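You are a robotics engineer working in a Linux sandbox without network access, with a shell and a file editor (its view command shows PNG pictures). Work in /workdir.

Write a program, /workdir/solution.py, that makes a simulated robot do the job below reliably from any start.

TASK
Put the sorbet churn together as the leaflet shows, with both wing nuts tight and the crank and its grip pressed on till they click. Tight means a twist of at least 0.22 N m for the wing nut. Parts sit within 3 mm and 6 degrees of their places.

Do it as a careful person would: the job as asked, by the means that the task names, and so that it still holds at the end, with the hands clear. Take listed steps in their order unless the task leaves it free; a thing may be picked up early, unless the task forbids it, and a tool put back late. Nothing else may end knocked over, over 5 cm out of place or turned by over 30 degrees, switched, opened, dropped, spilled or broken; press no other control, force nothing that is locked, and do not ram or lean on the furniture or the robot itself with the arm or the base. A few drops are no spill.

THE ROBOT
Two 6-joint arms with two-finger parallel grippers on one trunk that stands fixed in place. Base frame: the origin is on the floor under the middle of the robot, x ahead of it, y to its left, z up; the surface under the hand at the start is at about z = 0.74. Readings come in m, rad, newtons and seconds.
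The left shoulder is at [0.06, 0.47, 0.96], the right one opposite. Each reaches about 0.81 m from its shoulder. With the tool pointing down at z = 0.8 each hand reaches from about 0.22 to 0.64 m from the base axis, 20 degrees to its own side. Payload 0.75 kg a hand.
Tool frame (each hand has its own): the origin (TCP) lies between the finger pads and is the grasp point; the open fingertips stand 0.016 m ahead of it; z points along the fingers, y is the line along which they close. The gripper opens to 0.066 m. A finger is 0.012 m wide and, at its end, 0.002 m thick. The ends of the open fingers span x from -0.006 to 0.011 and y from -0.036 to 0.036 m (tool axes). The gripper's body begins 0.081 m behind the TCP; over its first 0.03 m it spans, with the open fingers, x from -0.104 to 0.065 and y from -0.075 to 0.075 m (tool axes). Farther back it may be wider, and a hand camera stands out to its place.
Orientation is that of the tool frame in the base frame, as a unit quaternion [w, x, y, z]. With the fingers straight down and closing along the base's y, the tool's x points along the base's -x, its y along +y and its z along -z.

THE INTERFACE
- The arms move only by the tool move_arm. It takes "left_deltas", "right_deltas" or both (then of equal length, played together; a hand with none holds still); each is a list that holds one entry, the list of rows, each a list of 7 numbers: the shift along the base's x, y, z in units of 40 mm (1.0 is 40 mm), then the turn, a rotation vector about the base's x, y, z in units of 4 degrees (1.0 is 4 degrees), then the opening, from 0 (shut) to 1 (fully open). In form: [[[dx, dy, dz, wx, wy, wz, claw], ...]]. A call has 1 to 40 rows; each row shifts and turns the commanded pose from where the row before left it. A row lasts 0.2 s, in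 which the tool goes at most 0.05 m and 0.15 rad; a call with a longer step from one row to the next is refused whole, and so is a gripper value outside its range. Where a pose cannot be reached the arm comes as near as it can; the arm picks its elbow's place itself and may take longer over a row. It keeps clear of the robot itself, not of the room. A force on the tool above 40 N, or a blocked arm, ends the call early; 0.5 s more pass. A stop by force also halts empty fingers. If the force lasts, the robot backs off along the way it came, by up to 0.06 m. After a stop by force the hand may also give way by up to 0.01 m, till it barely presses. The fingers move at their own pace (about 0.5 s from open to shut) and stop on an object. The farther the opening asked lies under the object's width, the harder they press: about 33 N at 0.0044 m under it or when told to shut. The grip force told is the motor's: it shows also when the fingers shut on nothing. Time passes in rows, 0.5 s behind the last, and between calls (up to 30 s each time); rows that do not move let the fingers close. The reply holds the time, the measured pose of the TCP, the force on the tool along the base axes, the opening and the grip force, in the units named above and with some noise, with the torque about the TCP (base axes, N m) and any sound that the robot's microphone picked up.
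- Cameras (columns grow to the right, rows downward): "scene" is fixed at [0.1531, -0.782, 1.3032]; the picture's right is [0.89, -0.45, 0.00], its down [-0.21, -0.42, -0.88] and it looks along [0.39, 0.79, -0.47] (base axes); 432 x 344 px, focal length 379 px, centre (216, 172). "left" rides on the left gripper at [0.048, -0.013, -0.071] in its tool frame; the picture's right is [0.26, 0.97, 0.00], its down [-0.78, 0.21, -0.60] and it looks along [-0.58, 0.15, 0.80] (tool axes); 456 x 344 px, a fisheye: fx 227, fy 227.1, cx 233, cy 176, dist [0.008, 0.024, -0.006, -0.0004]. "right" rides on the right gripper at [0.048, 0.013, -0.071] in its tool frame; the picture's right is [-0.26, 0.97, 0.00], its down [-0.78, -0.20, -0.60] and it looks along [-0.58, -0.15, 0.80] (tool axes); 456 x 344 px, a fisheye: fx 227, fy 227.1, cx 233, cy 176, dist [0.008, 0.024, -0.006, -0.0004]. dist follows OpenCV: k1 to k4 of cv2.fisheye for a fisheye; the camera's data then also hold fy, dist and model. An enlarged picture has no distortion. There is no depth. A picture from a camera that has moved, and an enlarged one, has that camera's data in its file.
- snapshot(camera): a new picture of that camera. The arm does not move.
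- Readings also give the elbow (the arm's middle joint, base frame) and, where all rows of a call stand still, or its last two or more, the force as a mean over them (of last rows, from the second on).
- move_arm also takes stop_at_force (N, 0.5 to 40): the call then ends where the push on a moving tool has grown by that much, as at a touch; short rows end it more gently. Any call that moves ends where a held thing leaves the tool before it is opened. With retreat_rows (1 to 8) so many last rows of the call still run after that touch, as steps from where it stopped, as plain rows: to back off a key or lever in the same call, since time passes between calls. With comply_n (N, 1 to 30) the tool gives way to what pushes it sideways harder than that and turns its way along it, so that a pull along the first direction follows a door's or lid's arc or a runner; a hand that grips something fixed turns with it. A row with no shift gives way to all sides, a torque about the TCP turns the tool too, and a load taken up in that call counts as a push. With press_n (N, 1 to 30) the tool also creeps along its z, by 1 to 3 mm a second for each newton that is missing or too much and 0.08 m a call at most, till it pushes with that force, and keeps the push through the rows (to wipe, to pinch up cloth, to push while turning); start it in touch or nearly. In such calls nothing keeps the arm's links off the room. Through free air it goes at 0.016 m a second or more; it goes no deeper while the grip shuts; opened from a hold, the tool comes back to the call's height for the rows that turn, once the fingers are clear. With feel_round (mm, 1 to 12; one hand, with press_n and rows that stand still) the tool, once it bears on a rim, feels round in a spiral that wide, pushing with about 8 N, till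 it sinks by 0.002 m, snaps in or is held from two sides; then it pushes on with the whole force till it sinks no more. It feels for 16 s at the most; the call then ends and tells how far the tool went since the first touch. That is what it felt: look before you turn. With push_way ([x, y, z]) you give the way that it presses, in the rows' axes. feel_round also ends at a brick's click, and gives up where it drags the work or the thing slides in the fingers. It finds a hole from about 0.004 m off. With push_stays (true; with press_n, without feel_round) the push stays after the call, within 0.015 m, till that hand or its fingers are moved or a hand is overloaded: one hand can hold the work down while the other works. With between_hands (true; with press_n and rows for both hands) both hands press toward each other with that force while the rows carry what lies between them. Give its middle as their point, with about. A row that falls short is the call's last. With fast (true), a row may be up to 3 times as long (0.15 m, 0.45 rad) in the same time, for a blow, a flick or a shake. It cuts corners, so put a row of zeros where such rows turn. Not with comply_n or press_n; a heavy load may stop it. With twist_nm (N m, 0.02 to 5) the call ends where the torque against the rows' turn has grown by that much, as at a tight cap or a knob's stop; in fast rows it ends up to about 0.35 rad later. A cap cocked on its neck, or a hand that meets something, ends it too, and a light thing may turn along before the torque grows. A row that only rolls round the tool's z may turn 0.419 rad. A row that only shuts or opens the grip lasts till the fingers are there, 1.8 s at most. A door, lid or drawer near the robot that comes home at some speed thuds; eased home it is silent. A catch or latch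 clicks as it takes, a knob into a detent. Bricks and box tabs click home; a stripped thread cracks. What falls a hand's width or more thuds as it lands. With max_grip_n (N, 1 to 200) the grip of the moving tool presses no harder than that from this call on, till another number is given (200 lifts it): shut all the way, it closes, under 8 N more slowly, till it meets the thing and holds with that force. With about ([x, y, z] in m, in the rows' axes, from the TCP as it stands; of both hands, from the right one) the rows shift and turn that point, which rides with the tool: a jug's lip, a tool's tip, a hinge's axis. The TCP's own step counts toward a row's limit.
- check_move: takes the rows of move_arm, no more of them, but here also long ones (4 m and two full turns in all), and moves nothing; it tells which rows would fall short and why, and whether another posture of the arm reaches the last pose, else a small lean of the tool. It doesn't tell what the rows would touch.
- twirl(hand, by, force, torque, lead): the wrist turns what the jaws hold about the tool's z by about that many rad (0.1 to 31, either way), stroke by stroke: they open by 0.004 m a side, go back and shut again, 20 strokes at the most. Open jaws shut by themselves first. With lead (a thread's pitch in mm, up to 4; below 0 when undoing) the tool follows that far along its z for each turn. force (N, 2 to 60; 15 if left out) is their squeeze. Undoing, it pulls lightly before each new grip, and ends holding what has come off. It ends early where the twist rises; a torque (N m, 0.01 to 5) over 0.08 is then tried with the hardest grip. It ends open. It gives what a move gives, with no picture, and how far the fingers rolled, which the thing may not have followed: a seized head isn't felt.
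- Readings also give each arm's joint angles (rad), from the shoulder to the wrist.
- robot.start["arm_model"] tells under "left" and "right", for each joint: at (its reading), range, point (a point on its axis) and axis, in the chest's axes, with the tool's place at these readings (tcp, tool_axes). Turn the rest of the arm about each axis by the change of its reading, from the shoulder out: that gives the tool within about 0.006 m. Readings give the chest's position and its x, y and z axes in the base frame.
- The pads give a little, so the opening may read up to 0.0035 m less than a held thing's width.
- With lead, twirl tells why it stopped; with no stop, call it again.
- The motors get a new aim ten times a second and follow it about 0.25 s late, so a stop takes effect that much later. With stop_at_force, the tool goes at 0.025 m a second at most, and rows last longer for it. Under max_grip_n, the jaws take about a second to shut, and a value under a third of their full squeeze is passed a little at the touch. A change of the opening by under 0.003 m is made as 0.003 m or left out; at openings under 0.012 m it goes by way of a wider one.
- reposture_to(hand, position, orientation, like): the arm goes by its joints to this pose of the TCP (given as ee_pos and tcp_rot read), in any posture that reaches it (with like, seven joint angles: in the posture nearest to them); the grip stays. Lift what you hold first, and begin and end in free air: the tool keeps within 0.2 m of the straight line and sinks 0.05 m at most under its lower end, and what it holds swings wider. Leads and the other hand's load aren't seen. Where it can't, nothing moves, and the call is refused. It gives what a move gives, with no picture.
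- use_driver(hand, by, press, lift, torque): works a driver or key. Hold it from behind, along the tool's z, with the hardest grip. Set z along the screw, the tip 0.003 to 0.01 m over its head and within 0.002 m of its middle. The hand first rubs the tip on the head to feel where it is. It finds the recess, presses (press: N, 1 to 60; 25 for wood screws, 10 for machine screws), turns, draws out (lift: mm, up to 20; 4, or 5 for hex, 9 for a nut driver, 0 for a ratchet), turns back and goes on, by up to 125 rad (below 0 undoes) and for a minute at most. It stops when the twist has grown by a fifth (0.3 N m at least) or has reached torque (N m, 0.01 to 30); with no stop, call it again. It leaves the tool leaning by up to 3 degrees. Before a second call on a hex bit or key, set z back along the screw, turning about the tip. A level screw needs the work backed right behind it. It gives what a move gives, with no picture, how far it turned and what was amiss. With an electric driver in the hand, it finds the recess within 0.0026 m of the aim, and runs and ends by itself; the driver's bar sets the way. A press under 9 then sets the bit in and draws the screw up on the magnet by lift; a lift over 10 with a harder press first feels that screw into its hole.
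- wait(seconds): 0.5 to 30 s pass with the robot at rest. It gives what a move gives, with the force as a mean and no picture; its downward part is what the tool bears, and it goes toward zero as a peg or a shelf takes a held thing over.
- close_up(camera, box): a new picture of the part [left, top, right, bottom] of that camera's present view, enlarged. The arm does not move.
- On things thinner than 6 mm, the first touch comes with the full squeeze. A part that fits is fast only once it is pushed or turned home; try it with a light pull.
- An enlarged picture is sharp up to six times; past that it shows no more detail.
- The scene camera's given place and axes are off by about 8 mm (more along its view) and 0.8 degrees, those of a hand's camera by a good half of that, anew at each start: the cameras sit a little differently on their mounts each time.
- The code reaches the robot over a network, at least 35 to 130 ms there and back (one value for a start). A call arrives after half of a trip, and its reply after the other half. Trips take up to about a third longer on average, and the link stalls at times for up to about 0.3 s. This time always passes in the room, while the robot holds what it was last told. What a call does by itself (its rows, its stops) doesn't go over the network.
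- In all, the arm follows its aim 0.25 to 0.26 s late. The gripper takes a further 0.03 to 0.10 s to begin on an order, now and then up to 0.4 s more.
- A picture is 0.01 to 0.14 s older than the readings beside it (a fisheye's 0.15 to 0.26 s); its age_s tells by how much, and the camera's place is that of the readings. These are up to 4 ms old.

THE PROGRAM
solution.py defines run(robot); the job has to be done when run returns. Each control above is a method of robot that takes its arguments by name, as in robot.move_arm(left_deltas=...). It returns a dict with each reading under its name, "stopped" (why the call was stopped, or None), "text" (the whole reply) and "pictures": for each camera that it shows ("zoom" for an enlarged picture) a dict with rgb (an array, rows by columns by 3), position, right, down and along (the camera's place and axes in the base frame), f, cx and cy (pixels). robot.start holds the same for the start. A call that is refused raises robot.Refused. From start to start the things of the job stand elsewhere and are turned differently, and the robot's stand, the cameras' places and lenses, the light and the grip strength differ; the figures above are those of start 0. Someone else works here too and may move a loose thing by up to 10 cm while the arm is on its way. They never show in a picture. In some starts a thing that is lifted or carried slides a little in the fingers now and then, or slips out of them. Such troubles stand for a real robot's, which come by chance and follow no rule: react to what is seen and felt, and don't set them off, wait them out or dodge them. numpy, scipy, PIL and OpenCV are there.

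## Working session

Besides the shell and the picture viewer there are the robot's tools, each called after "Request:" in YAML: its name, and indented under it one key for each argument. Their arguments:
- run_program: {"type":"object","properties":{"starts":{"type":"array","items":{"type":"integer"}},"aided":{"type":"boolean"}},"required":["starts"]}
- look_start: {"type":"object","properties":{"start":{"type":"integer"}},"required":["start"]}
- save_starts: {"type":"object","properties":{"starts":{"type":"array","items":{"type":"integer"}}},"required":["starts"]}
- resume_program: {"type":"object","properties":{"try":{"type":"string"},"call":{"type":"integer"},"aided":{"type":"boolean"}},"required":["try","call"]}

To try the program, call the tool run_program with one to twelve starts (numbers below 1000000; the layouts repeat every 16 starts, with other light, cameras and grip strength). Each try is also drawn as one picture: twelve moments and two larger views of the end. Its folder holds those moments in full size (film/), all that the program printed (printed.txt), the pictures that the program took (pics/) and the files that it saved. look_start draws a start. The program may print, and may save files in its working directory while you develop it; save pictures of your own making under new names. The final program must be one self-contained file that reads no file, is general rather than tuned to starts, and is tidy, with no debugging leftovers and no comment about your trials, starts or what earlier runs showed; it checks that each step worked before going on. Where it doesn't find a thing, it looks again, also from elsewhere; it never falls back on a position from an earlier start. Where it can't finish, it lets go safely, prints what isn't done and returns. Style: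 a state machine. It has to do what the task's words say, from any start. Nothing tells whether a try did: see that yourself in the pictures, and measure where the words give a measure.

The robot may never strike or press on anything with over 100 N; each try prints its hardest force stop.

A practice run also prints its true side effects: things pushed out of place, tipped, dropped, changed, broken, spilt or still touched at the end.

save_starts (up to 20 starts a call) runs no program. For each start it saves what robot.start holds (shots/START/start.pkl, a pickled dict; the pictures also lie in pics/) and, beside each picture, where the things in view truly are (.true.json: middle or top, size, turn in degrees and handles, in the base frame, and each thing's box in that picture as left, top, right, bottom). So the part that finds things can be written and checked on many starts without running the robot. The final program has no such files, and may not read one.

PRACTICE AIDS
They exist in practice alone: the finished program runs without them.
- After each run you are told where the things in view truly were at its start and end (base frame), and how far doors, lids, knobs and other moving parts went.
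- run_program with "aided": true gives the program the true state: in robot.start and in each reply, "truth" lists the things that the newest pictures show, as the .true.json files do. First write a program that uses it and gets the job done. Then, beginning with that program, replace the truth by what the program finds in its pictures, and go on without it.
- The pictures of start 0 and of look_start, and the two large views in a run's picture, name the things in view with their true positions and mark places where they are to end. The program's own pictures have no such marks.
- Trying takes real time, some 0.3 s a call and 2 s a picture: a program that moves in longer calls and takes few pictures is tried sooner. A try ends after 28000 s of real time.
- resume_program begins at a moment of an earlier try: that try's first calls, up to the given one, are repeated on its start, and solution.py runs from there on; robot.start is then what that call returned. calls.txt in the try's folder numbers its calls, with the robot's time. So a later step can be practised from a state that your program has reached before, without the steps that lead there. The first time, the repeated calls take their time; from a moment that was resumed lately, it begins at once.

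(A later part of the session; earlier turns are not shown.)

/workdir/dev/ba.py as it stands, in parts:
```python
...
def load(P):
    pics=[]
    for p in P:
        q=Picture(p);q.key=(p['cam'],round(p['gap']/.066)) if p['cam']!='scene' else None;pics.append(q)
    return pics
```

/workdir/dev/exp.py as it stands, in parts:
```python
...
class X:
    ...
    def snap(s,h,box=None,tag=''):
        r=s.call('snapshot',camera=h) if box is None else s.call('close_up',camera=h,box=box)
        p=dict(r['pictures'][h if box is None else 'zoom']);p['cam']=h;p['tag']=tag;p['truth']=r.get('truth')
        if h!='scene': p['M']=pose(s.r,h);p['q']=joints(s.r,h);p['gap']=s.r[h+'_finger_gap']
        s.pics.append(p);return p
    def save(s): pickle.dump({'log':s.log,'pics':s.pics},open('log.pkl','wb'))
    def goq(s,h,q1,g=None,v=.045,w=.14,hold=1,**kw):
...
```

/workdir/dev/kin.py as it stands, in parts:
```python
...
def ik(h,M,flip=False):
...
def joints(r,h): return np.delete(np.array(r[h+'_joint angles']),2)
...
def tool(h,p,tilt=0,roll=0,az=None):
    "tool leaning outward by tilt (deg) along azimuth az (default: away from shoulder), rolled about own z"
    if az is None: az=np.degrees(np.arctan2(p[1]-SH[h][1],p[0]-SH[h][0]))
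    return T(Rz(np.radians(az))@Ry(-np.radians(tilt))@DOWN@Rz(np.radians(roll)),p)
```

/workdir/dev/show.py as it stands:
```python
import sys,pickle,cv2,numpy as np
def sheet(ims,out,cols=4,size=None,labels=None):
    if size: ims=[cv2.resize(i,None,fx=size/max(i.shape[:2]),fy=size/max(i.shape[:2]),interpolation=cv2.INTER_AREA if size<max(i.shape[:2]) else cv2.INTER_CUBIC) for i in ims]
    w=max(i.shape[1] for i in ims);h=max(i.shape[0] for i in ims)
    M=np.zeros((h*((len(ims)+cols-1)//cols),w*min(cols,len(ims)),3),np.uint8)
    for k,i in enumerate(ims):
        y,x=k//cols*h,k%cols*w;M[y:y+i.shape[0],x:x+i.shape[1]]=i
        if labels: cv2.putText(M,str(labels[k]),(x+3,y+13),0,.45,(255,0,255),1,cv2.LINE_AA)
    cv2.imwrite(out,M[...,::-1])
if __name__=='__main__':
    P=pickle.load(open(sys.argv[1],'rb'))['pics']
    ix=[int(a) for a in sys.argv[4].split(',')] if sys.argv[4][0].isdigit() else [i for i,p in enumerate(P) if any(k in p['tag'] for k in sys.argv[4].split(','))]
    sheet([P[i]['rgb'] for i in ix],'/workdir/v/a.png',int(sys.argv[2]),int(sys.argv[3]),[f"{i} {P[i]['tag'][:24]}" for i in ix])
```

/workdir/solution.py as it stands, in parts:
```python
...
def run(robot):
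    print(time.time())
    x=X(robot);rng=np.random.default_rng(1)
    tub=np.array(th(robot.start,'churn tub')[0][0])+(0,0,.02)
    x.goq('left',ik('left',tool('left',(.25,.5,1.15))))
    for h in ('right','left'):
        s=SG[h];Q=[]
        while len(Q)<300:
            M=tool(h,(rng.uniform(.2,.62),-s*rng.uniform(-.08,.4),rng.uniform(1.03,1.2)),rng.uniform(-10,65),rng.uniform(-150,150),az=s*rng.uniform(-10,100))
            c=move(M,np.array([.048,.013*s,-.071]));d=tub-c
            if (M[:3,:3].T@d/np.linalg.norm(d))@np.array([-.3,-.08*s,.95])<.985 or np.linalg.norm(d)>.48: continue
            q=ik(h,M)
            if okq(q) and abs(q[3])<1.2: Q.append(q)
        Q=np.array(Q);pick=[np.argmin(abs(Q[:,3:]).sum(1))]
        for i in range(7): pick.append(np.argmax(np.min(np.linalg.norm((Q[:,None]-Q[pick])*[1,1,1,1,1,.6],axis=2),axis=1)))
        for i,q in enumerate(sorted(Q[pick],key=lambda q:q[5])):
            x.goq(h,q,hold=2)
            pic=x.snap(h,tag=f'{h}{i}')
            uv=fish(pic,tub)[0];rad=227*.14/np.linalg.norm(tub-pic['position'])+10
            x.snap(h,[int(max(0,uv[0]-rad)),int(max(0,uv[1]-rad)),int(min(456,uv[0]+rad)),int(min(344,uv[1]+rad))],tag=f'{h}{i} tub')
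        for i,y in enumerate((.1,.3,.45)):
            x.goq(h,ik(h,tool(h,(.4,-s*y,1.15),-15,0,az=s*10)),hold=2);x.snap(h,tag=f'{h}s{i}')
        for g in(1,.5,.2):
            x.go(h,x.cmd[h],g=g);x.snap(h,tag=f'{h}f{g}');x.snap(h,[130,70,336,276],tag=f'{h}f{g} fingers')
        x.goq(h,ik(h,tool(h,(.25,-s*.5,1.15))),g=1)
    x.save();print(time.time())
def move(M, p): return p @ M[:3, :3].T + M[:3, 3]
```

Request:
run_program:
  starts: [13,15,5,7]
  aided: true

```text
start 13: the program crashed; ended at 43 s after 25 calls; force stops 0; side effects: none; picture: runs/007_start13/film.png
truly, at the start (base frame, m): churn tub middle [0.539, 0.152, 0.839], turned -84.0 degrees; churn can middle [0.379, -0.062, 0.804], turned 18.0 degrees; cold pack middle [0.617, -0.202, 0.814], turned 172.0 degrees; cold pack middle [0.354, 0.069, 0.814], turned 100.0 degrees; cold pack middle [0.378, -0.16, 0.814], turned 2.0 degrees; cold pack middle [0.374, 0.231, 0.814], turned 84.0 degrees; dasher middle [0.537, 0.477, 0.747], turned -113.0 degrees; can lid middle [0.618, -0.097, 0.755], turned 72.0 degrees; churn bridge middle [0.515, 0.346, 0.749], turned 179.0 degrees; brass bush middle [0.42, -0.239, 0.751], turned 167.0 degrees; wing nut middle [0.375, -0.308, 0.751], turned 99.0 degrees; wing nut middle [0.468, -0.334, 0.751], turned 179.0 degrees; crank middle [0.505, -0.263, 0.758], turned -84.0 degrees; crank grip middle [0.347, -0.245, 0.754], turned -152.0 degrees
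truly, at the end (base frame, m): churn tub middle [0.539, 0.152, 0.839], turned -84.0 degrees; churn can middle [0.379, -0.062, 0.804], turned 18.0 degrees; cold pack middle [0.617, -0.202, 0.814], turned 172.0 degrees; cold pack middle [0.354, 0.069, 0.814], turned 100.0 degrees; cold pack middle [0.378, -0.16, 0.814], turned 2.0 degrees; cold pack middle [0.374, 0.231, 0.814], turned 84.0 degrees; dasher middle [0.537, 0.477, 0.747], turned -113.0 degrees; can lid middle [0.618, -0.097, 0.755], turned 72.0 degrees; churn bridge middle [0.515, 0.346, 0.749], turned 179.0 degrees; brass bush middle [0.42, -0.239, 0.751], turned 167.0 degrees; wing nut middle [0.375, -0.308, 0.751], turned 99.0 degrees; wing nut middle [0.468, -0.334, 0.751], turned 179.0 degrees; crank middle [0.505, -0.263, 0.758], turned -84.0 degrees; crank grip middle [0.347, -0.245, 0.754], turned -152.0 degrees; sorbet churn leaflet middle [0.828, -0.202, 0.873], turned -81.0 degrees
1798292826.5165184
Traceback (most recent call last):
  File "solution.py", line 26, in run
    x.goq(h,ik(h,tool(h,(.4,-s*y,1.15),-15,0,az=s*10)),hold=2);x.snap(h,tag=f'{h}s{i}')
    ~~~~~^^^^^^^^^^^^^^^^^^^^^^^^^^^^^^^^^^^^^^^^^^^^^^^^^^^^^
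  File "/workdir/dev/exp.py", line 35, in goq
    Ms=[s.cmd[h]]+[fk(h,q0+(q1-q0)*k/n) for k in range(1,n+1)]
                            ~~^~~
TypeError: unsupported operand type(s) for -: 'NoneType' and 'float'

start 15: the program crashed; ended at 42 s after 25 calls; force stops 0; side effects: none; picture: runs/007_start15/film.png
truly, at the start (base frame, m): churn tub middle [0.464, -0.052, 0.839], turned 2.0 degrees; churn can middle [0.287, -0.224, 0.804], turned -5.0 degrees; cold pack middle [0.403, -0.321, 0.814], turned 169.0 degrees; cold pack middle [0.232, -0.079, 0.814], turned -75.0 degrees; cold pack middle [0.272, -0.329, 0.814], turned -15.0 degrees; cold pack middle [0.228, 0.1, 0.814], turned -100.0 degrees; dasher middle [0.374, 0.243, 0.747], turned -99.0 degrees; can lid middle [0.526, -0.311, 0.755], turned -92.0 degrees; churn bridge middle [0.427, 0.1, 0.749], turned -1.0 degrees; brass bush middle [0.555, -0.491, 0.751], turned -95.0 degrees; wing nut middle [0.346, -0.471, 0.751], turned 132.0 degrees; wing nut middle [0.271, -0.485, 0.751], turned 108.0 degrees; crank middle [0.469, -0.446, 0.751], turned 55.0 degrees; crank grip middle [0.227, -0.414, 0.753], turned -140.0 degrees
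truly, at the end (base frame, m): churn tub middle [0.464, -0.052, 0.839], turned 2.0 degrees; churn can middle [0.287, -0.224, 0.804], turned -5.0 degrees; cold pack middle [0.403, -0.321, 0.814], turned 169.0 degrees; cold pack middle [0.232, -0.079, 0.814], turned -75.0 degrees; cold pack middle [0.272, -0.329, 0.814], turned -15.0 degrees; cold pack middle [0.228, 0.1, 0.814], turned -100.0 degrees; dasher middle [0.374, 0.243, 0.747], turned -99.0 degrees; can lid middle [0.526, -0.311, 0.755], turned -92.0 degrees; churn bridge middle [0.427, 0.1, 0.749], turned -1.0 degrees; brass bush middle [0.555, -0.491, 0.751], turned -95.0 degrees; wing nut middle [0.346, -0.471, 0.751], turned 132.0 degrees; wing nut middle [0.271, -0.485, 0.751], turned 108.0 degrees; crank middle [0.469, -0.446, 0.751], turned 55.0 degrees; crank grip middle [0.227, -0.414, 0.753], turned -140.0 degrees
1798292825.90902
Traceback (most recent call last):
  File "solution.py", line 26, in run
    x.goq(h,ik(h,tool(h,(.4,-s*y,1.15),-15,0,az=s*10)),hold=2);x.snap(h,tag=f'{h}s{i}')
    ~~~~~^^^^^^^^^^^^^^^^^^^^^^^^^^^^^^^^^^^^^^^^^^^^^^^^^^^^^
  File "/workdir/dev/exp.py", line 35, in goq
    Ms=[s.cmd[h]]+[fk(h,q0+(q1-q0)*k/n) for k in range(1,n+1)]
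                            ~~^~~
TypeError: unsupported operand type(s) for -: 'NoneType' and 'float'

start 5: the program crashed; ended at 39 s after 25 calls; force stops 0; side effects: none; picture: runs/007_start5/film.png
truly, at the start (base frame, m): churn tub middle [0.613, 0.04, 0.839], turned -70.0 degrees; churn can middle [0.41, -0.144, 0.804], turned 168.0 degrees; cold pack middle [0.57, -0.29, 0.814], turned 180.0 degrees; cold pack middle [0.394, -0.026, 0.814], turned -89.0 degrees; cold pack middle [0.43, -0.27, 0.814], turned 0.0 degrees; cold pack middle [0.442, 0.118, 0.814], turned -92.0 degrees; dasher middle [0.614, 0.376, 0.747], turned -107.0 degrees; can lid middle [0.688, -0.192, 0.755], turned -59.0 degrees; churn bridge middle [0.526, 0.233, 0.749], turned 179.0 degrees; brass bush middle [0.582, -0.436, 0.751], turned -101.0 degrees; wing nut middle [0.771, -0.319, 0.751], turned -172.0 degrees; wing nut middle [0.503, -0.437, 0.751], turned -111.0 degrees; crank middle [0.569, -0.358, 0.758], turned -96.0 degrees; crank grip middle [0.395, -0.379, 0.753], turned 169.0 degrees
truly, at the end (base frame, m): churn tub middle [0.613, 0.04, 0.839], turned -70.0 degrees; churn can middle [0.41, -0.144, 0.804], turned 168.0 degrees; cold pack middle [0.57, -0.29, 0.814], turned 180.0 degrees; cold pack middle [0.394, -0.026, 0.814], turned -89.0 degrees; cold pack middle [0.43, -0.27, 0.814], turned 0.0 degrees; cold pack middle [0.442, 0.118, 0.814], turned -92.0 degrees; dasher middle [0.614, 0.376, 0.747], turned -107.0 degrees; can lid middle [0.688, -0.192, 0.755], turned -59.0 degrees; churn bridge middle [0.526, 0.233, 0.749], turned 179.0 degrees; brass bush middle [0.582, -0.436, 0.751], turned -101.0 degrees; wing nut middle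 [0.771, -0.319, 0.751], turned -172.0 degrees; wing nut middle [0.503, -0.437, 0.751], turned -111.0 degrees; crank middle [0.569, -0.358, 0.758], turned -96.0 degrees; crank grip middle [0.395, -0.379, 0.753], turned 169.0 degrees
1798292827.5904984
Traceback (most recent call last):
  File "solution.py", line 26, in run
    x.goq(h,ik(h,tool(h,(.4,-s*y,1.15),-15,0,az=s*10)),hold=2);x.snap(h,tag=f'{h}s{i}')
    ~~~~~^^^^^^^^^^^^^^^^^^^^^^^^^^^^^^^^^^^^^^^^^^^^^^^^^^^^^
  File "/workdir/dev/exp.py", line 35, in goq
    Ms=[s.cmd[h]]+[fk(h,q0+(q1-q0)*k/n) for k in range(1,n+1)]
                            ~~^~~
TypeError: unsupported operand type(s) for -: 'NoneType' and 'float'

start 7: the program crashed; ended at 41 s after 25 calls; force stops 0; side effects: none; picture: runs/007_start7/film.png
truly, at the start (base frame, m): churn tub middle [0.508, -0.069, 0.839], turned -6.0 degrees; churn can middle [0.317, -0.273, 0.804], turned -10.0 degrees; cold pack middle [0.597, -0.285, 0.814], turned 51.0 degrees; cold pack middle [0.301, -0.111, 0.814], turned -162.0 degrees; cold pack middle [0.324, -0.369, 0.814], turned -1.0 degrees; cold pack middle [0.323, 0.038, 0.814], turned -85.0 degrees; dasher middle [0.471, 0.275, 0.747], turned -80.0 degrees; can lid middle [0.464, -0.302, 0.755], turned -106.0 degrees; churn bridge middle [0.489, 0.139, 0.749], turned 175.0 degrees; brass bush middle [0.594, -0.509, 0.751], turned 5.0 degrees; wing nut middle [0.378, -0.538, 0.751], turned -123.0 degrees; wing nut middle [0.297, -0.542, 0.751], turned 128.0 degrees; crank middle [0.464, -0.436, 0.751], turned -121.0 degrees; crank grip middle [0.282, -0.44, 0.753], turned 164.0 degrees; folded blue t-shirt middle [0.431, -0.705, 0.771], turned -89.0 degrees; folded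 blue t-shirt middle [0.43, -0.713, 0.75], turned -91.0 degrees
truly, at the end (base frame, m): churn tub middle [0.508, -0.069, 0.839], turned -6.0 degrees; churn can middle [0.317, -0.273, 0.804], turned -10.0 degrees; cold pack middle [0.597, -0.285, 0.814], turned 51.0 degrees; cold pack middle [0.301, -0.111, 0.814], turned -162.0 degrees; cold pack middle [0.324, -0.369, 0.814], turned -1.0 degrees; cold pack middle [0.323, 0.038, 0.814], turned -85.0 degrees; dasher middle [0.471, 0.275, 0.747], turned -80.0 degrees; can lid middle [0.464, -0.302, 0.755], turned -106.0 degrees; churn bridge middle [0.489, 0.139, 0.749], turned 175.0 degrees; brass bush middle [0.594, -0.509, 0.751], turned 5.0 degrees; wing nut middle [0.378, -0.538, 0.751], turned -123.0 degrees; wing nut middle [0.297, -0.542, 0.751], turned 128.0 degrees; crank middle [0.464, -0.436, 0.751], turned -121.0 degrees; crank grip middle [0.282, -0.44, 0.753], turned 164.0 degrees
1798292825.908717
Traceback (most recent call last):
  File "solution.py", line 26, in run
    x.goq(h,ik(h,tool(h,(.4,-s*y,1.15),-15,0,az=s*10)),hold=2);x.snap(h,tag=f'{h}s{i}')
    ~~~~~^^^^^^^^^^^^^^^^^^^^^^^^^^^^^^^^^^^^^^^^^^^^^^^^^^^^^
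  File "/workdir/dev/exp.py", line 35, in goq
    Ms=[s.cmd[h]]+[fk(h,q0+(q1-q0)*k/n) for k in range(1,n+1)]
                            ~~^~~
TypeError: unsupported operand type(s) for -: 'NoneType' and 'float'
```

```bash
cd /workdir; tail -n 3 runs/00[789]*/printed.txt runs/01*/printed.txt
```

```text
==> runs/007_start13/printed.txt <==
    Ms=[s.cmd[h]]+[fk(h,q0+(q1-q0)*k/n) for k in range(1,n+1)]
                            ~~^~~
TypeError: unsupported operand type(s) for -: 'NoneType' and 'float'

==> runs/007_start15/printed.txt <==
    Ms=[s.cmd[h]]+[fk(h,q0+(q1-q0)*k/n) for k in range(1,n+1)]
                            ~~^~~
TypeError: unsupported operand type(s) for -: 'NoneType' and 'float'

==> runs/007_start5/printed.txt <==
    Ms=[s.cmd[h]]+[fk(h,q0+(q1-q0)*k/n) for k in range(1,n+1)]
                            ~~^~~
TypeError: unsupported operand type(s) for -: 'NoneType' and 'float'

==> runs/007_start7/printed.txt <==
    Ms=[s.cmd[h]]+[fk(h,q0+(q1-q0)*k/n) for k in range(1,n+1)]
                            ~~^~~
TypeError: unsupported operand type(s) for -: 'NoneType' and 'float'tail: cannot open 'runs/01*/printed.txt' for reading: No such file or directory
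```

```bash
cd /workdir; python3 - <<'E'
s=open('solution.py').read()
s=s.replace("for i,y in enumerate((.1,.3,.45)):","for i,y in enumerate((.2,.35,.5)):").replace("(.4,-s*y,1.15),-15,0,az=s*10)","(.38,-s*y,1.13),-10,0,az=s*10)")
s=s.replace("    x.save();","""    x.goq('left',ik('left',tool('left',(.33,.2,1.08),45,0,az=-90)))
    for i,roll in enumerate((-120,-60,0,60,120)):
        x.goq('right',ik('right',tool('right',(.33,-.1,1.05),0,roll,az=90)),hold=2,g=[1,.3][i%2])
        p=x.snap('left',tag=f'hand{i}');p['other']=joints(x.r,'right');p['ogap']=x.r['right_finger_gap']
        p=x.snap('left',[150,120,316,300],tag=f'hand{i} z')
    x.save();""")
open('solution.py','w').write(s)
import sys;sys.path.insert(0,'dev')
from exp import *
print(ik('left',tool('left',(.33,.2,1.08),45,0,az=-90)),ik('right',tool('right',(.33,-.1,1.05),0,120,az=90)),ik('right',tool('right',(.38,-.2,1.13),-10,0,az=10)))
E
```

```text
[ 0.44486786 -0.18796931  1.90786261  0.77318999  1.15277091 -1.35478205] [0.94039491 0.35235127 1.12235768 0.         1.6668837  1.46399368] [0.6620291  0.39839679 0.78490399 0.09497874 2.11084177 0.53013189]
```

Request:
run_program:
  starts: [13,15,5]
  aided: true

```text
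start 13: the program ran to its end; ended at 133 s after 97 calls; force stops 0; side effects: none; picture: runs/008_start13/film.png
truly, at the start (base frame, m): churn tub middle [0.539, 0.152, 0.839], turned -84.0 degrees; churn can middle [0.379, -0.062, 0.804], turned 18.0 degrees; cold pack middle [0.617, -0.202, 0.814], turned 172.0 degrees; cold pack middle [0.354, 0.069, 0.814], turned 100.0 degrees; cold pack middle [0.378, -0.16, 0.814], turned 2.0 degrees; cold pack middle [0.374, 0.231, 0.814], turned 84.0 degrees; dasher middle [0.537, 0.477, 0.747], turned -113.0 degrees; can lid middle [0.618, -0.097, 0.755], turned 72.0 degrees; churn bridge middle [0.515, 0.346, 0.749], turned 179.0 degrees; brass bush middle [0.42, -0.239, 0.751], turned 167.0 degrees; wing nut middle [0.375, -0.308, 0.751], turned 99.0 degrees; wing nut middle [0.468, -0.334, 0.751], turned 179.0 degrees; crank middle [0.505, -0.263, 0.758], turned -84.0 degrees; crank grip middle [0.347, -0.245, 0.754], turned -152.0 degrees
truly, at the end (base frame, m): churn tub middle [0.539, 0.152, 0.839], turned -84.0 degrees; churn can middle [0.379, -0.062, 0.804], turned 18.0 degrees; cold pack middle [0.617, -0.202, 0.814], turned 172.0 degrees; cold pack middle [0.354, 0.069, 0.814], turned 100.0 degrees; cold pack middle [0.378, -0.16, 0.814], turned 2.0 degrees; cold pack middle [0.374, 0.231, 0.814], turned 84.0 degrees; dasher middle [0.537, 0.477, 0.747], turned -113.0 degrees; can lid middle [0.618, -0.097, 0.755], turned 72.0 degrees; churn bridge middle [0.515, 0.346, 0.749], turned 179.0 degrees; brass bush middle [0.42, -0.239, 0.751], turned 167.0 degrees; wing nut middle [0.375, -0.308, 0.751], turned 99.0 degrees; wing nut middle [0.468, -0.334, 0.751], turned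 179.0 degrees; crank middle [0.505, -0.263, 0.758], turned -84.0 degrees; crank grip middle [0.347, -0.245, 0.754], turned -152.0 degrees
1798292951.710797
1798293162.7421765

start 15: the program ran to its end; ended at 132 s after 97 calls; force stops 0; side effects: none; picture: runs/008_start15/film.png
truly, at the start (base frame, m): churn tub middle [0.464, -0.052, 0.839], turned 2.0 degrees; churn can middle [0.287, -0.224, 0.804], turned -5.0 degrees; cold pack middle [0.403, -0.321, 0.814], turned 169.0 degrees; cold pack middle [0.232, -0.079, 0.814], turned -75.0 degrees; cold pack middle [0.272, -0.329, 0.814], turned -15.0 degrees; cold pack middle [0.228, 0.1, 0.814], turned -100.0 degrees; dasher middle [0.374, 0.243, 0.747], turned -99.0 degrees; can lid middle [0.526, -0.311, 0.755], turned -92.0 degrees; churn bridge middle [0.427, 0.1, 0.749], turned -1.0 degrees; brass bush middle [0.555, -0.491, 0.751], turned -95.0 degrees; wing nut middle [0.346, -0.471, 0.751], turned 132.0 degrees; wing nut middle [0.271, -0.485, 0.751], turned 108.0 degrees; crank middle [0.469, -0.446, 0.751], turned 55.0 degrees; crank grip middle [0.227, -0.414, 0.753], turned -140.0 degrees
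truly, at the end (base frame, m): churn tub middle [0.464, -0.052, 0.839], turned 2.0 degrees; churn can middle [0.287, -0.224, 0.804], turned -5.0 degrees; cold pack middle [0.403, -0.321, 0.814], turned 169.0 degrees; cold pack middle [0.232, -0.079, 0.814], turned -75.0 degrees; cold pack middle [0.272, -0.329, 0.814], turned -15.0 degrees; cold pack middle [0.228, 0.1, 0.814], turned -100.0 degrees; dasher middle [0.374, 0.243, 0.747], turned -99.0 degrees; can lid middle [0.526, -0.311, 0.755], turned -92.0 degrees; churn bridge middle [0.427, 0.1, 0.749], turned -1.0 degrees; brass bush middle [0.555, -0.491, 0.751], turned -95.0 degrees; wing nut middle [0.346, -0.471, 0.751], turned 132.0 degrees; wing nut middle [0.271, -0.485, 0.751], turned 108.0 degrees; crank middle [0.469, -0.446, 0.751], turned 55.0 degrees; crank grip middle [0.227, -0.414, 0.753], turned -140.0 degrees
1798292951.5731604
1798293169.1784391

start 5: the program ran to its end; ended at 126 s after 97 calls; force stops 0; side effects: none; picture: runs/008_start5/film.png
truly, at the start (base frame, m): churn tub middle [0.613, 0.04, 0.839], turned -70.0 degrees; churn can middle [0.41, -0.144, 0.804], turned 168.0 degrees; cold pack middle [0.57, -0.29, 0.814], turned 180.0 degrees; cold pack middle [0.394, -0.026, 0.814], turned -89.0 degrees; cold pack middle [0.43, -0.27, 0.814], turned 0.0 degrees; cold pack middle [0.442, 0.118, 0.814], turned -92.0 degrees; dasher middle [0.614, 0.376, 0.747], turned -107.0 degrees; can lid middle [0.688, -0.192, 0.755], turned -59.0 degrees; churn bridge middle [0.526, 0.233, 0.749], turned 179.0 degrees; brass bush middle [0.582, -0.436, 0.751], turned -101.0 degrees; wing nut middle [0.771, -0.319, 0.751], turned -172.0 degrees; wing nut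 middle [0.503, -0.437, 0.751], turned -111.0 degrees; crank middle [0.569, -0.358, 0.758], turned -96.0 degrees; crank grip middle [0.395, -0.379, 0.753], turned 169.0 degrees
truly, at the end (base frame, m): churn tub middle [0.613, 0.04, 0.839], turned -70.0 degrees; churn can middle [0.41, -0.144, 0.804], turned 168.0 degrees; cold pack middle [0.57, -0.29, 0.814], turned 180.0 degrees; cold pack middle [0.394, -0.026, 0.814], turned -89.0 degrees; cold pack middle [0.43, -0.27, 0.814], turned 0.0 degrees; cold pack middle [0.442, 0.118, 0.814], turned -92.0 degrees; dasher middle [0.614, 0.376, 0.747], turned -107.0 degrees; can lid middle [0.688, -0.192, 0.755], turned -59.0 degrees; churn bridge middle [0.526, 0.233, 0.749], turned 179.0 degrees; brass bush middle [0.582, -0.436, 0.751], turned -101.0 degrees; wing nut middle [0.771, -0.319, 0.751], turned -172.0 degrees; wing nut middle [0.503, -0.437, 0.751], turned -111.0 degrees; crank middle [0.569, -0.358, 0.758], turned -96.0 degrees; crank grip middle [0.395, -0.379, 0.753], turned 169.0 degrees
1798292952.8543906
1798293158.5844343
```

```bash
cd /workdir; python3 dev/show.py runs/008_start13/log.pkl 4 456 hand,rightf1,rightf0.2
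```

```text
(no output)
```

View /workdir/v/a.png

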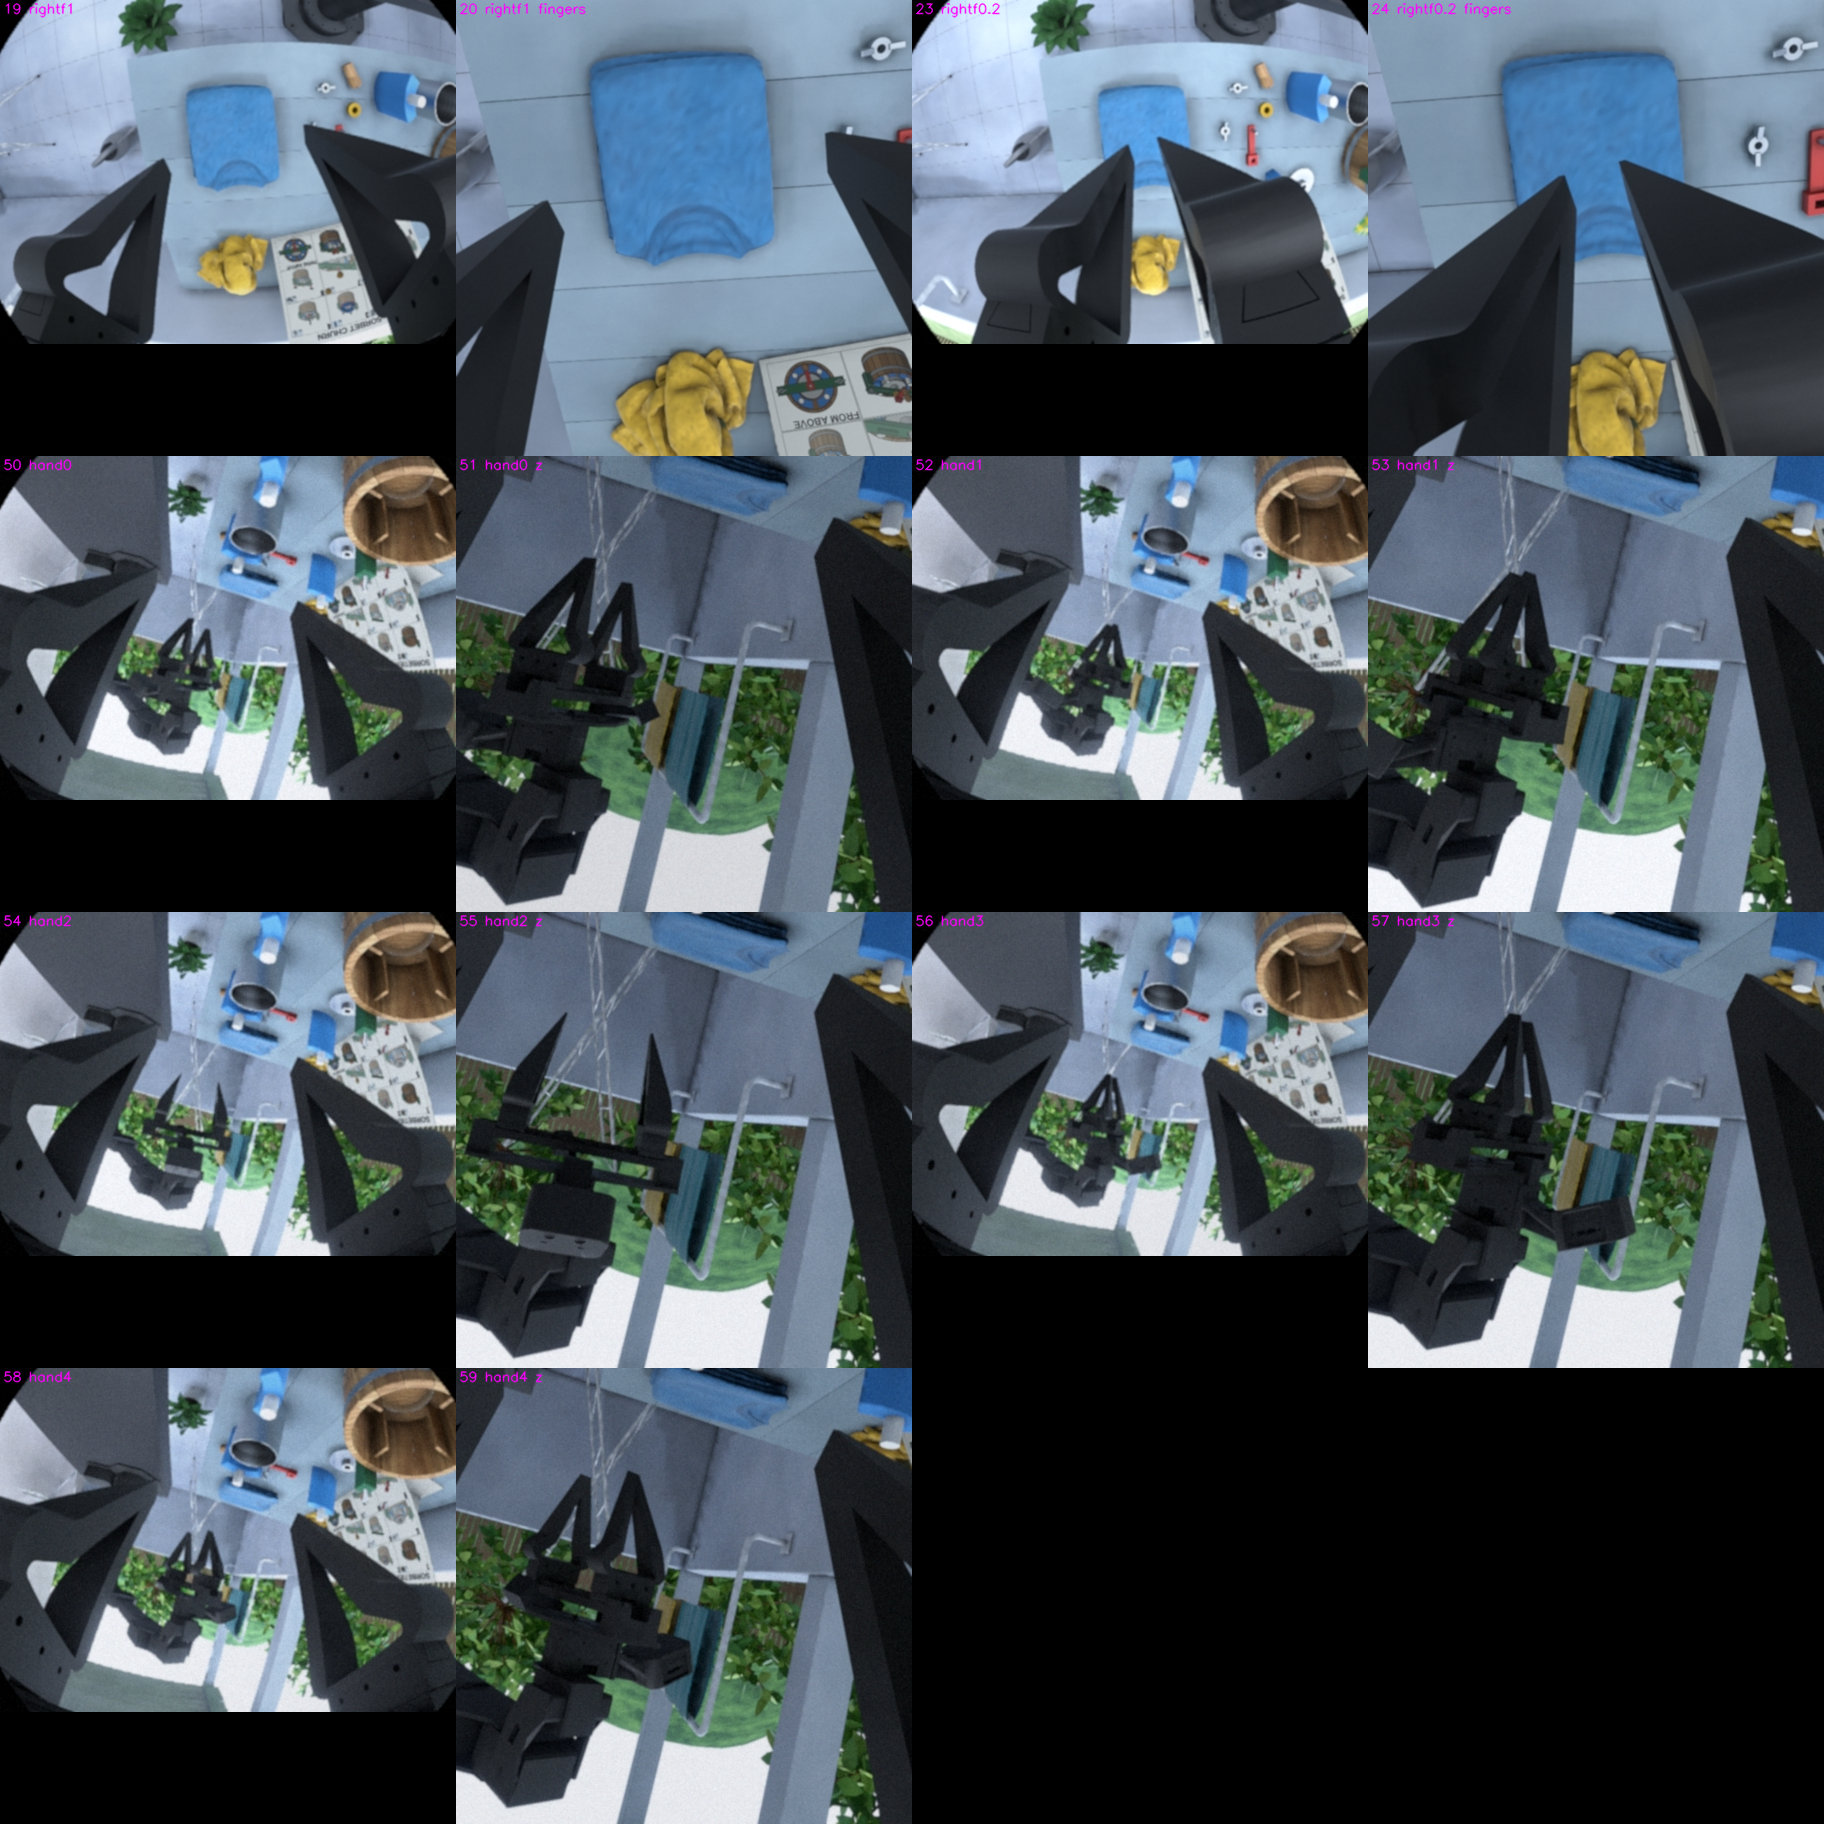

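```bash
cd /workdir
cd dev; python3 - <<'E'
from ba import *
P=pickle.load(open('/workdir/runs/005_start0/log.pkl','rb'))['pics']
Q=pickle.load(open('/workdir/runs/008_start15/log.pkl','rb'))['pics']
Z=lambda f:cv2.imread('/workdir/runs/003_start0/pics/%03d_zoom.png'%f)[...,::-1]
g=lambda a:(255*(a/255.)**.7).astype(np.uint8)
best=sorted([p for p in Q if 'tub' in p['tag']],key=lambda p:np.hypot(*(p['position'][:2]-[.464,-.052])))
ims=[P[101]['rgb'][130:380,60:310],P[68]['rgb'][130:370,120:360],Z(9)[30:200,140:380],g(best[0]['rgb']),g(best[1]['rgb']),g(best[2]['rgb']),g(Z(12)[200:330,160:290]),g(Z(12)[110:230,260:380]),g(Z(10)[110:250,250:400])]
sheet(ims,'/workdir/v/a.png',3,500)
E
```

```text
(no output)
```

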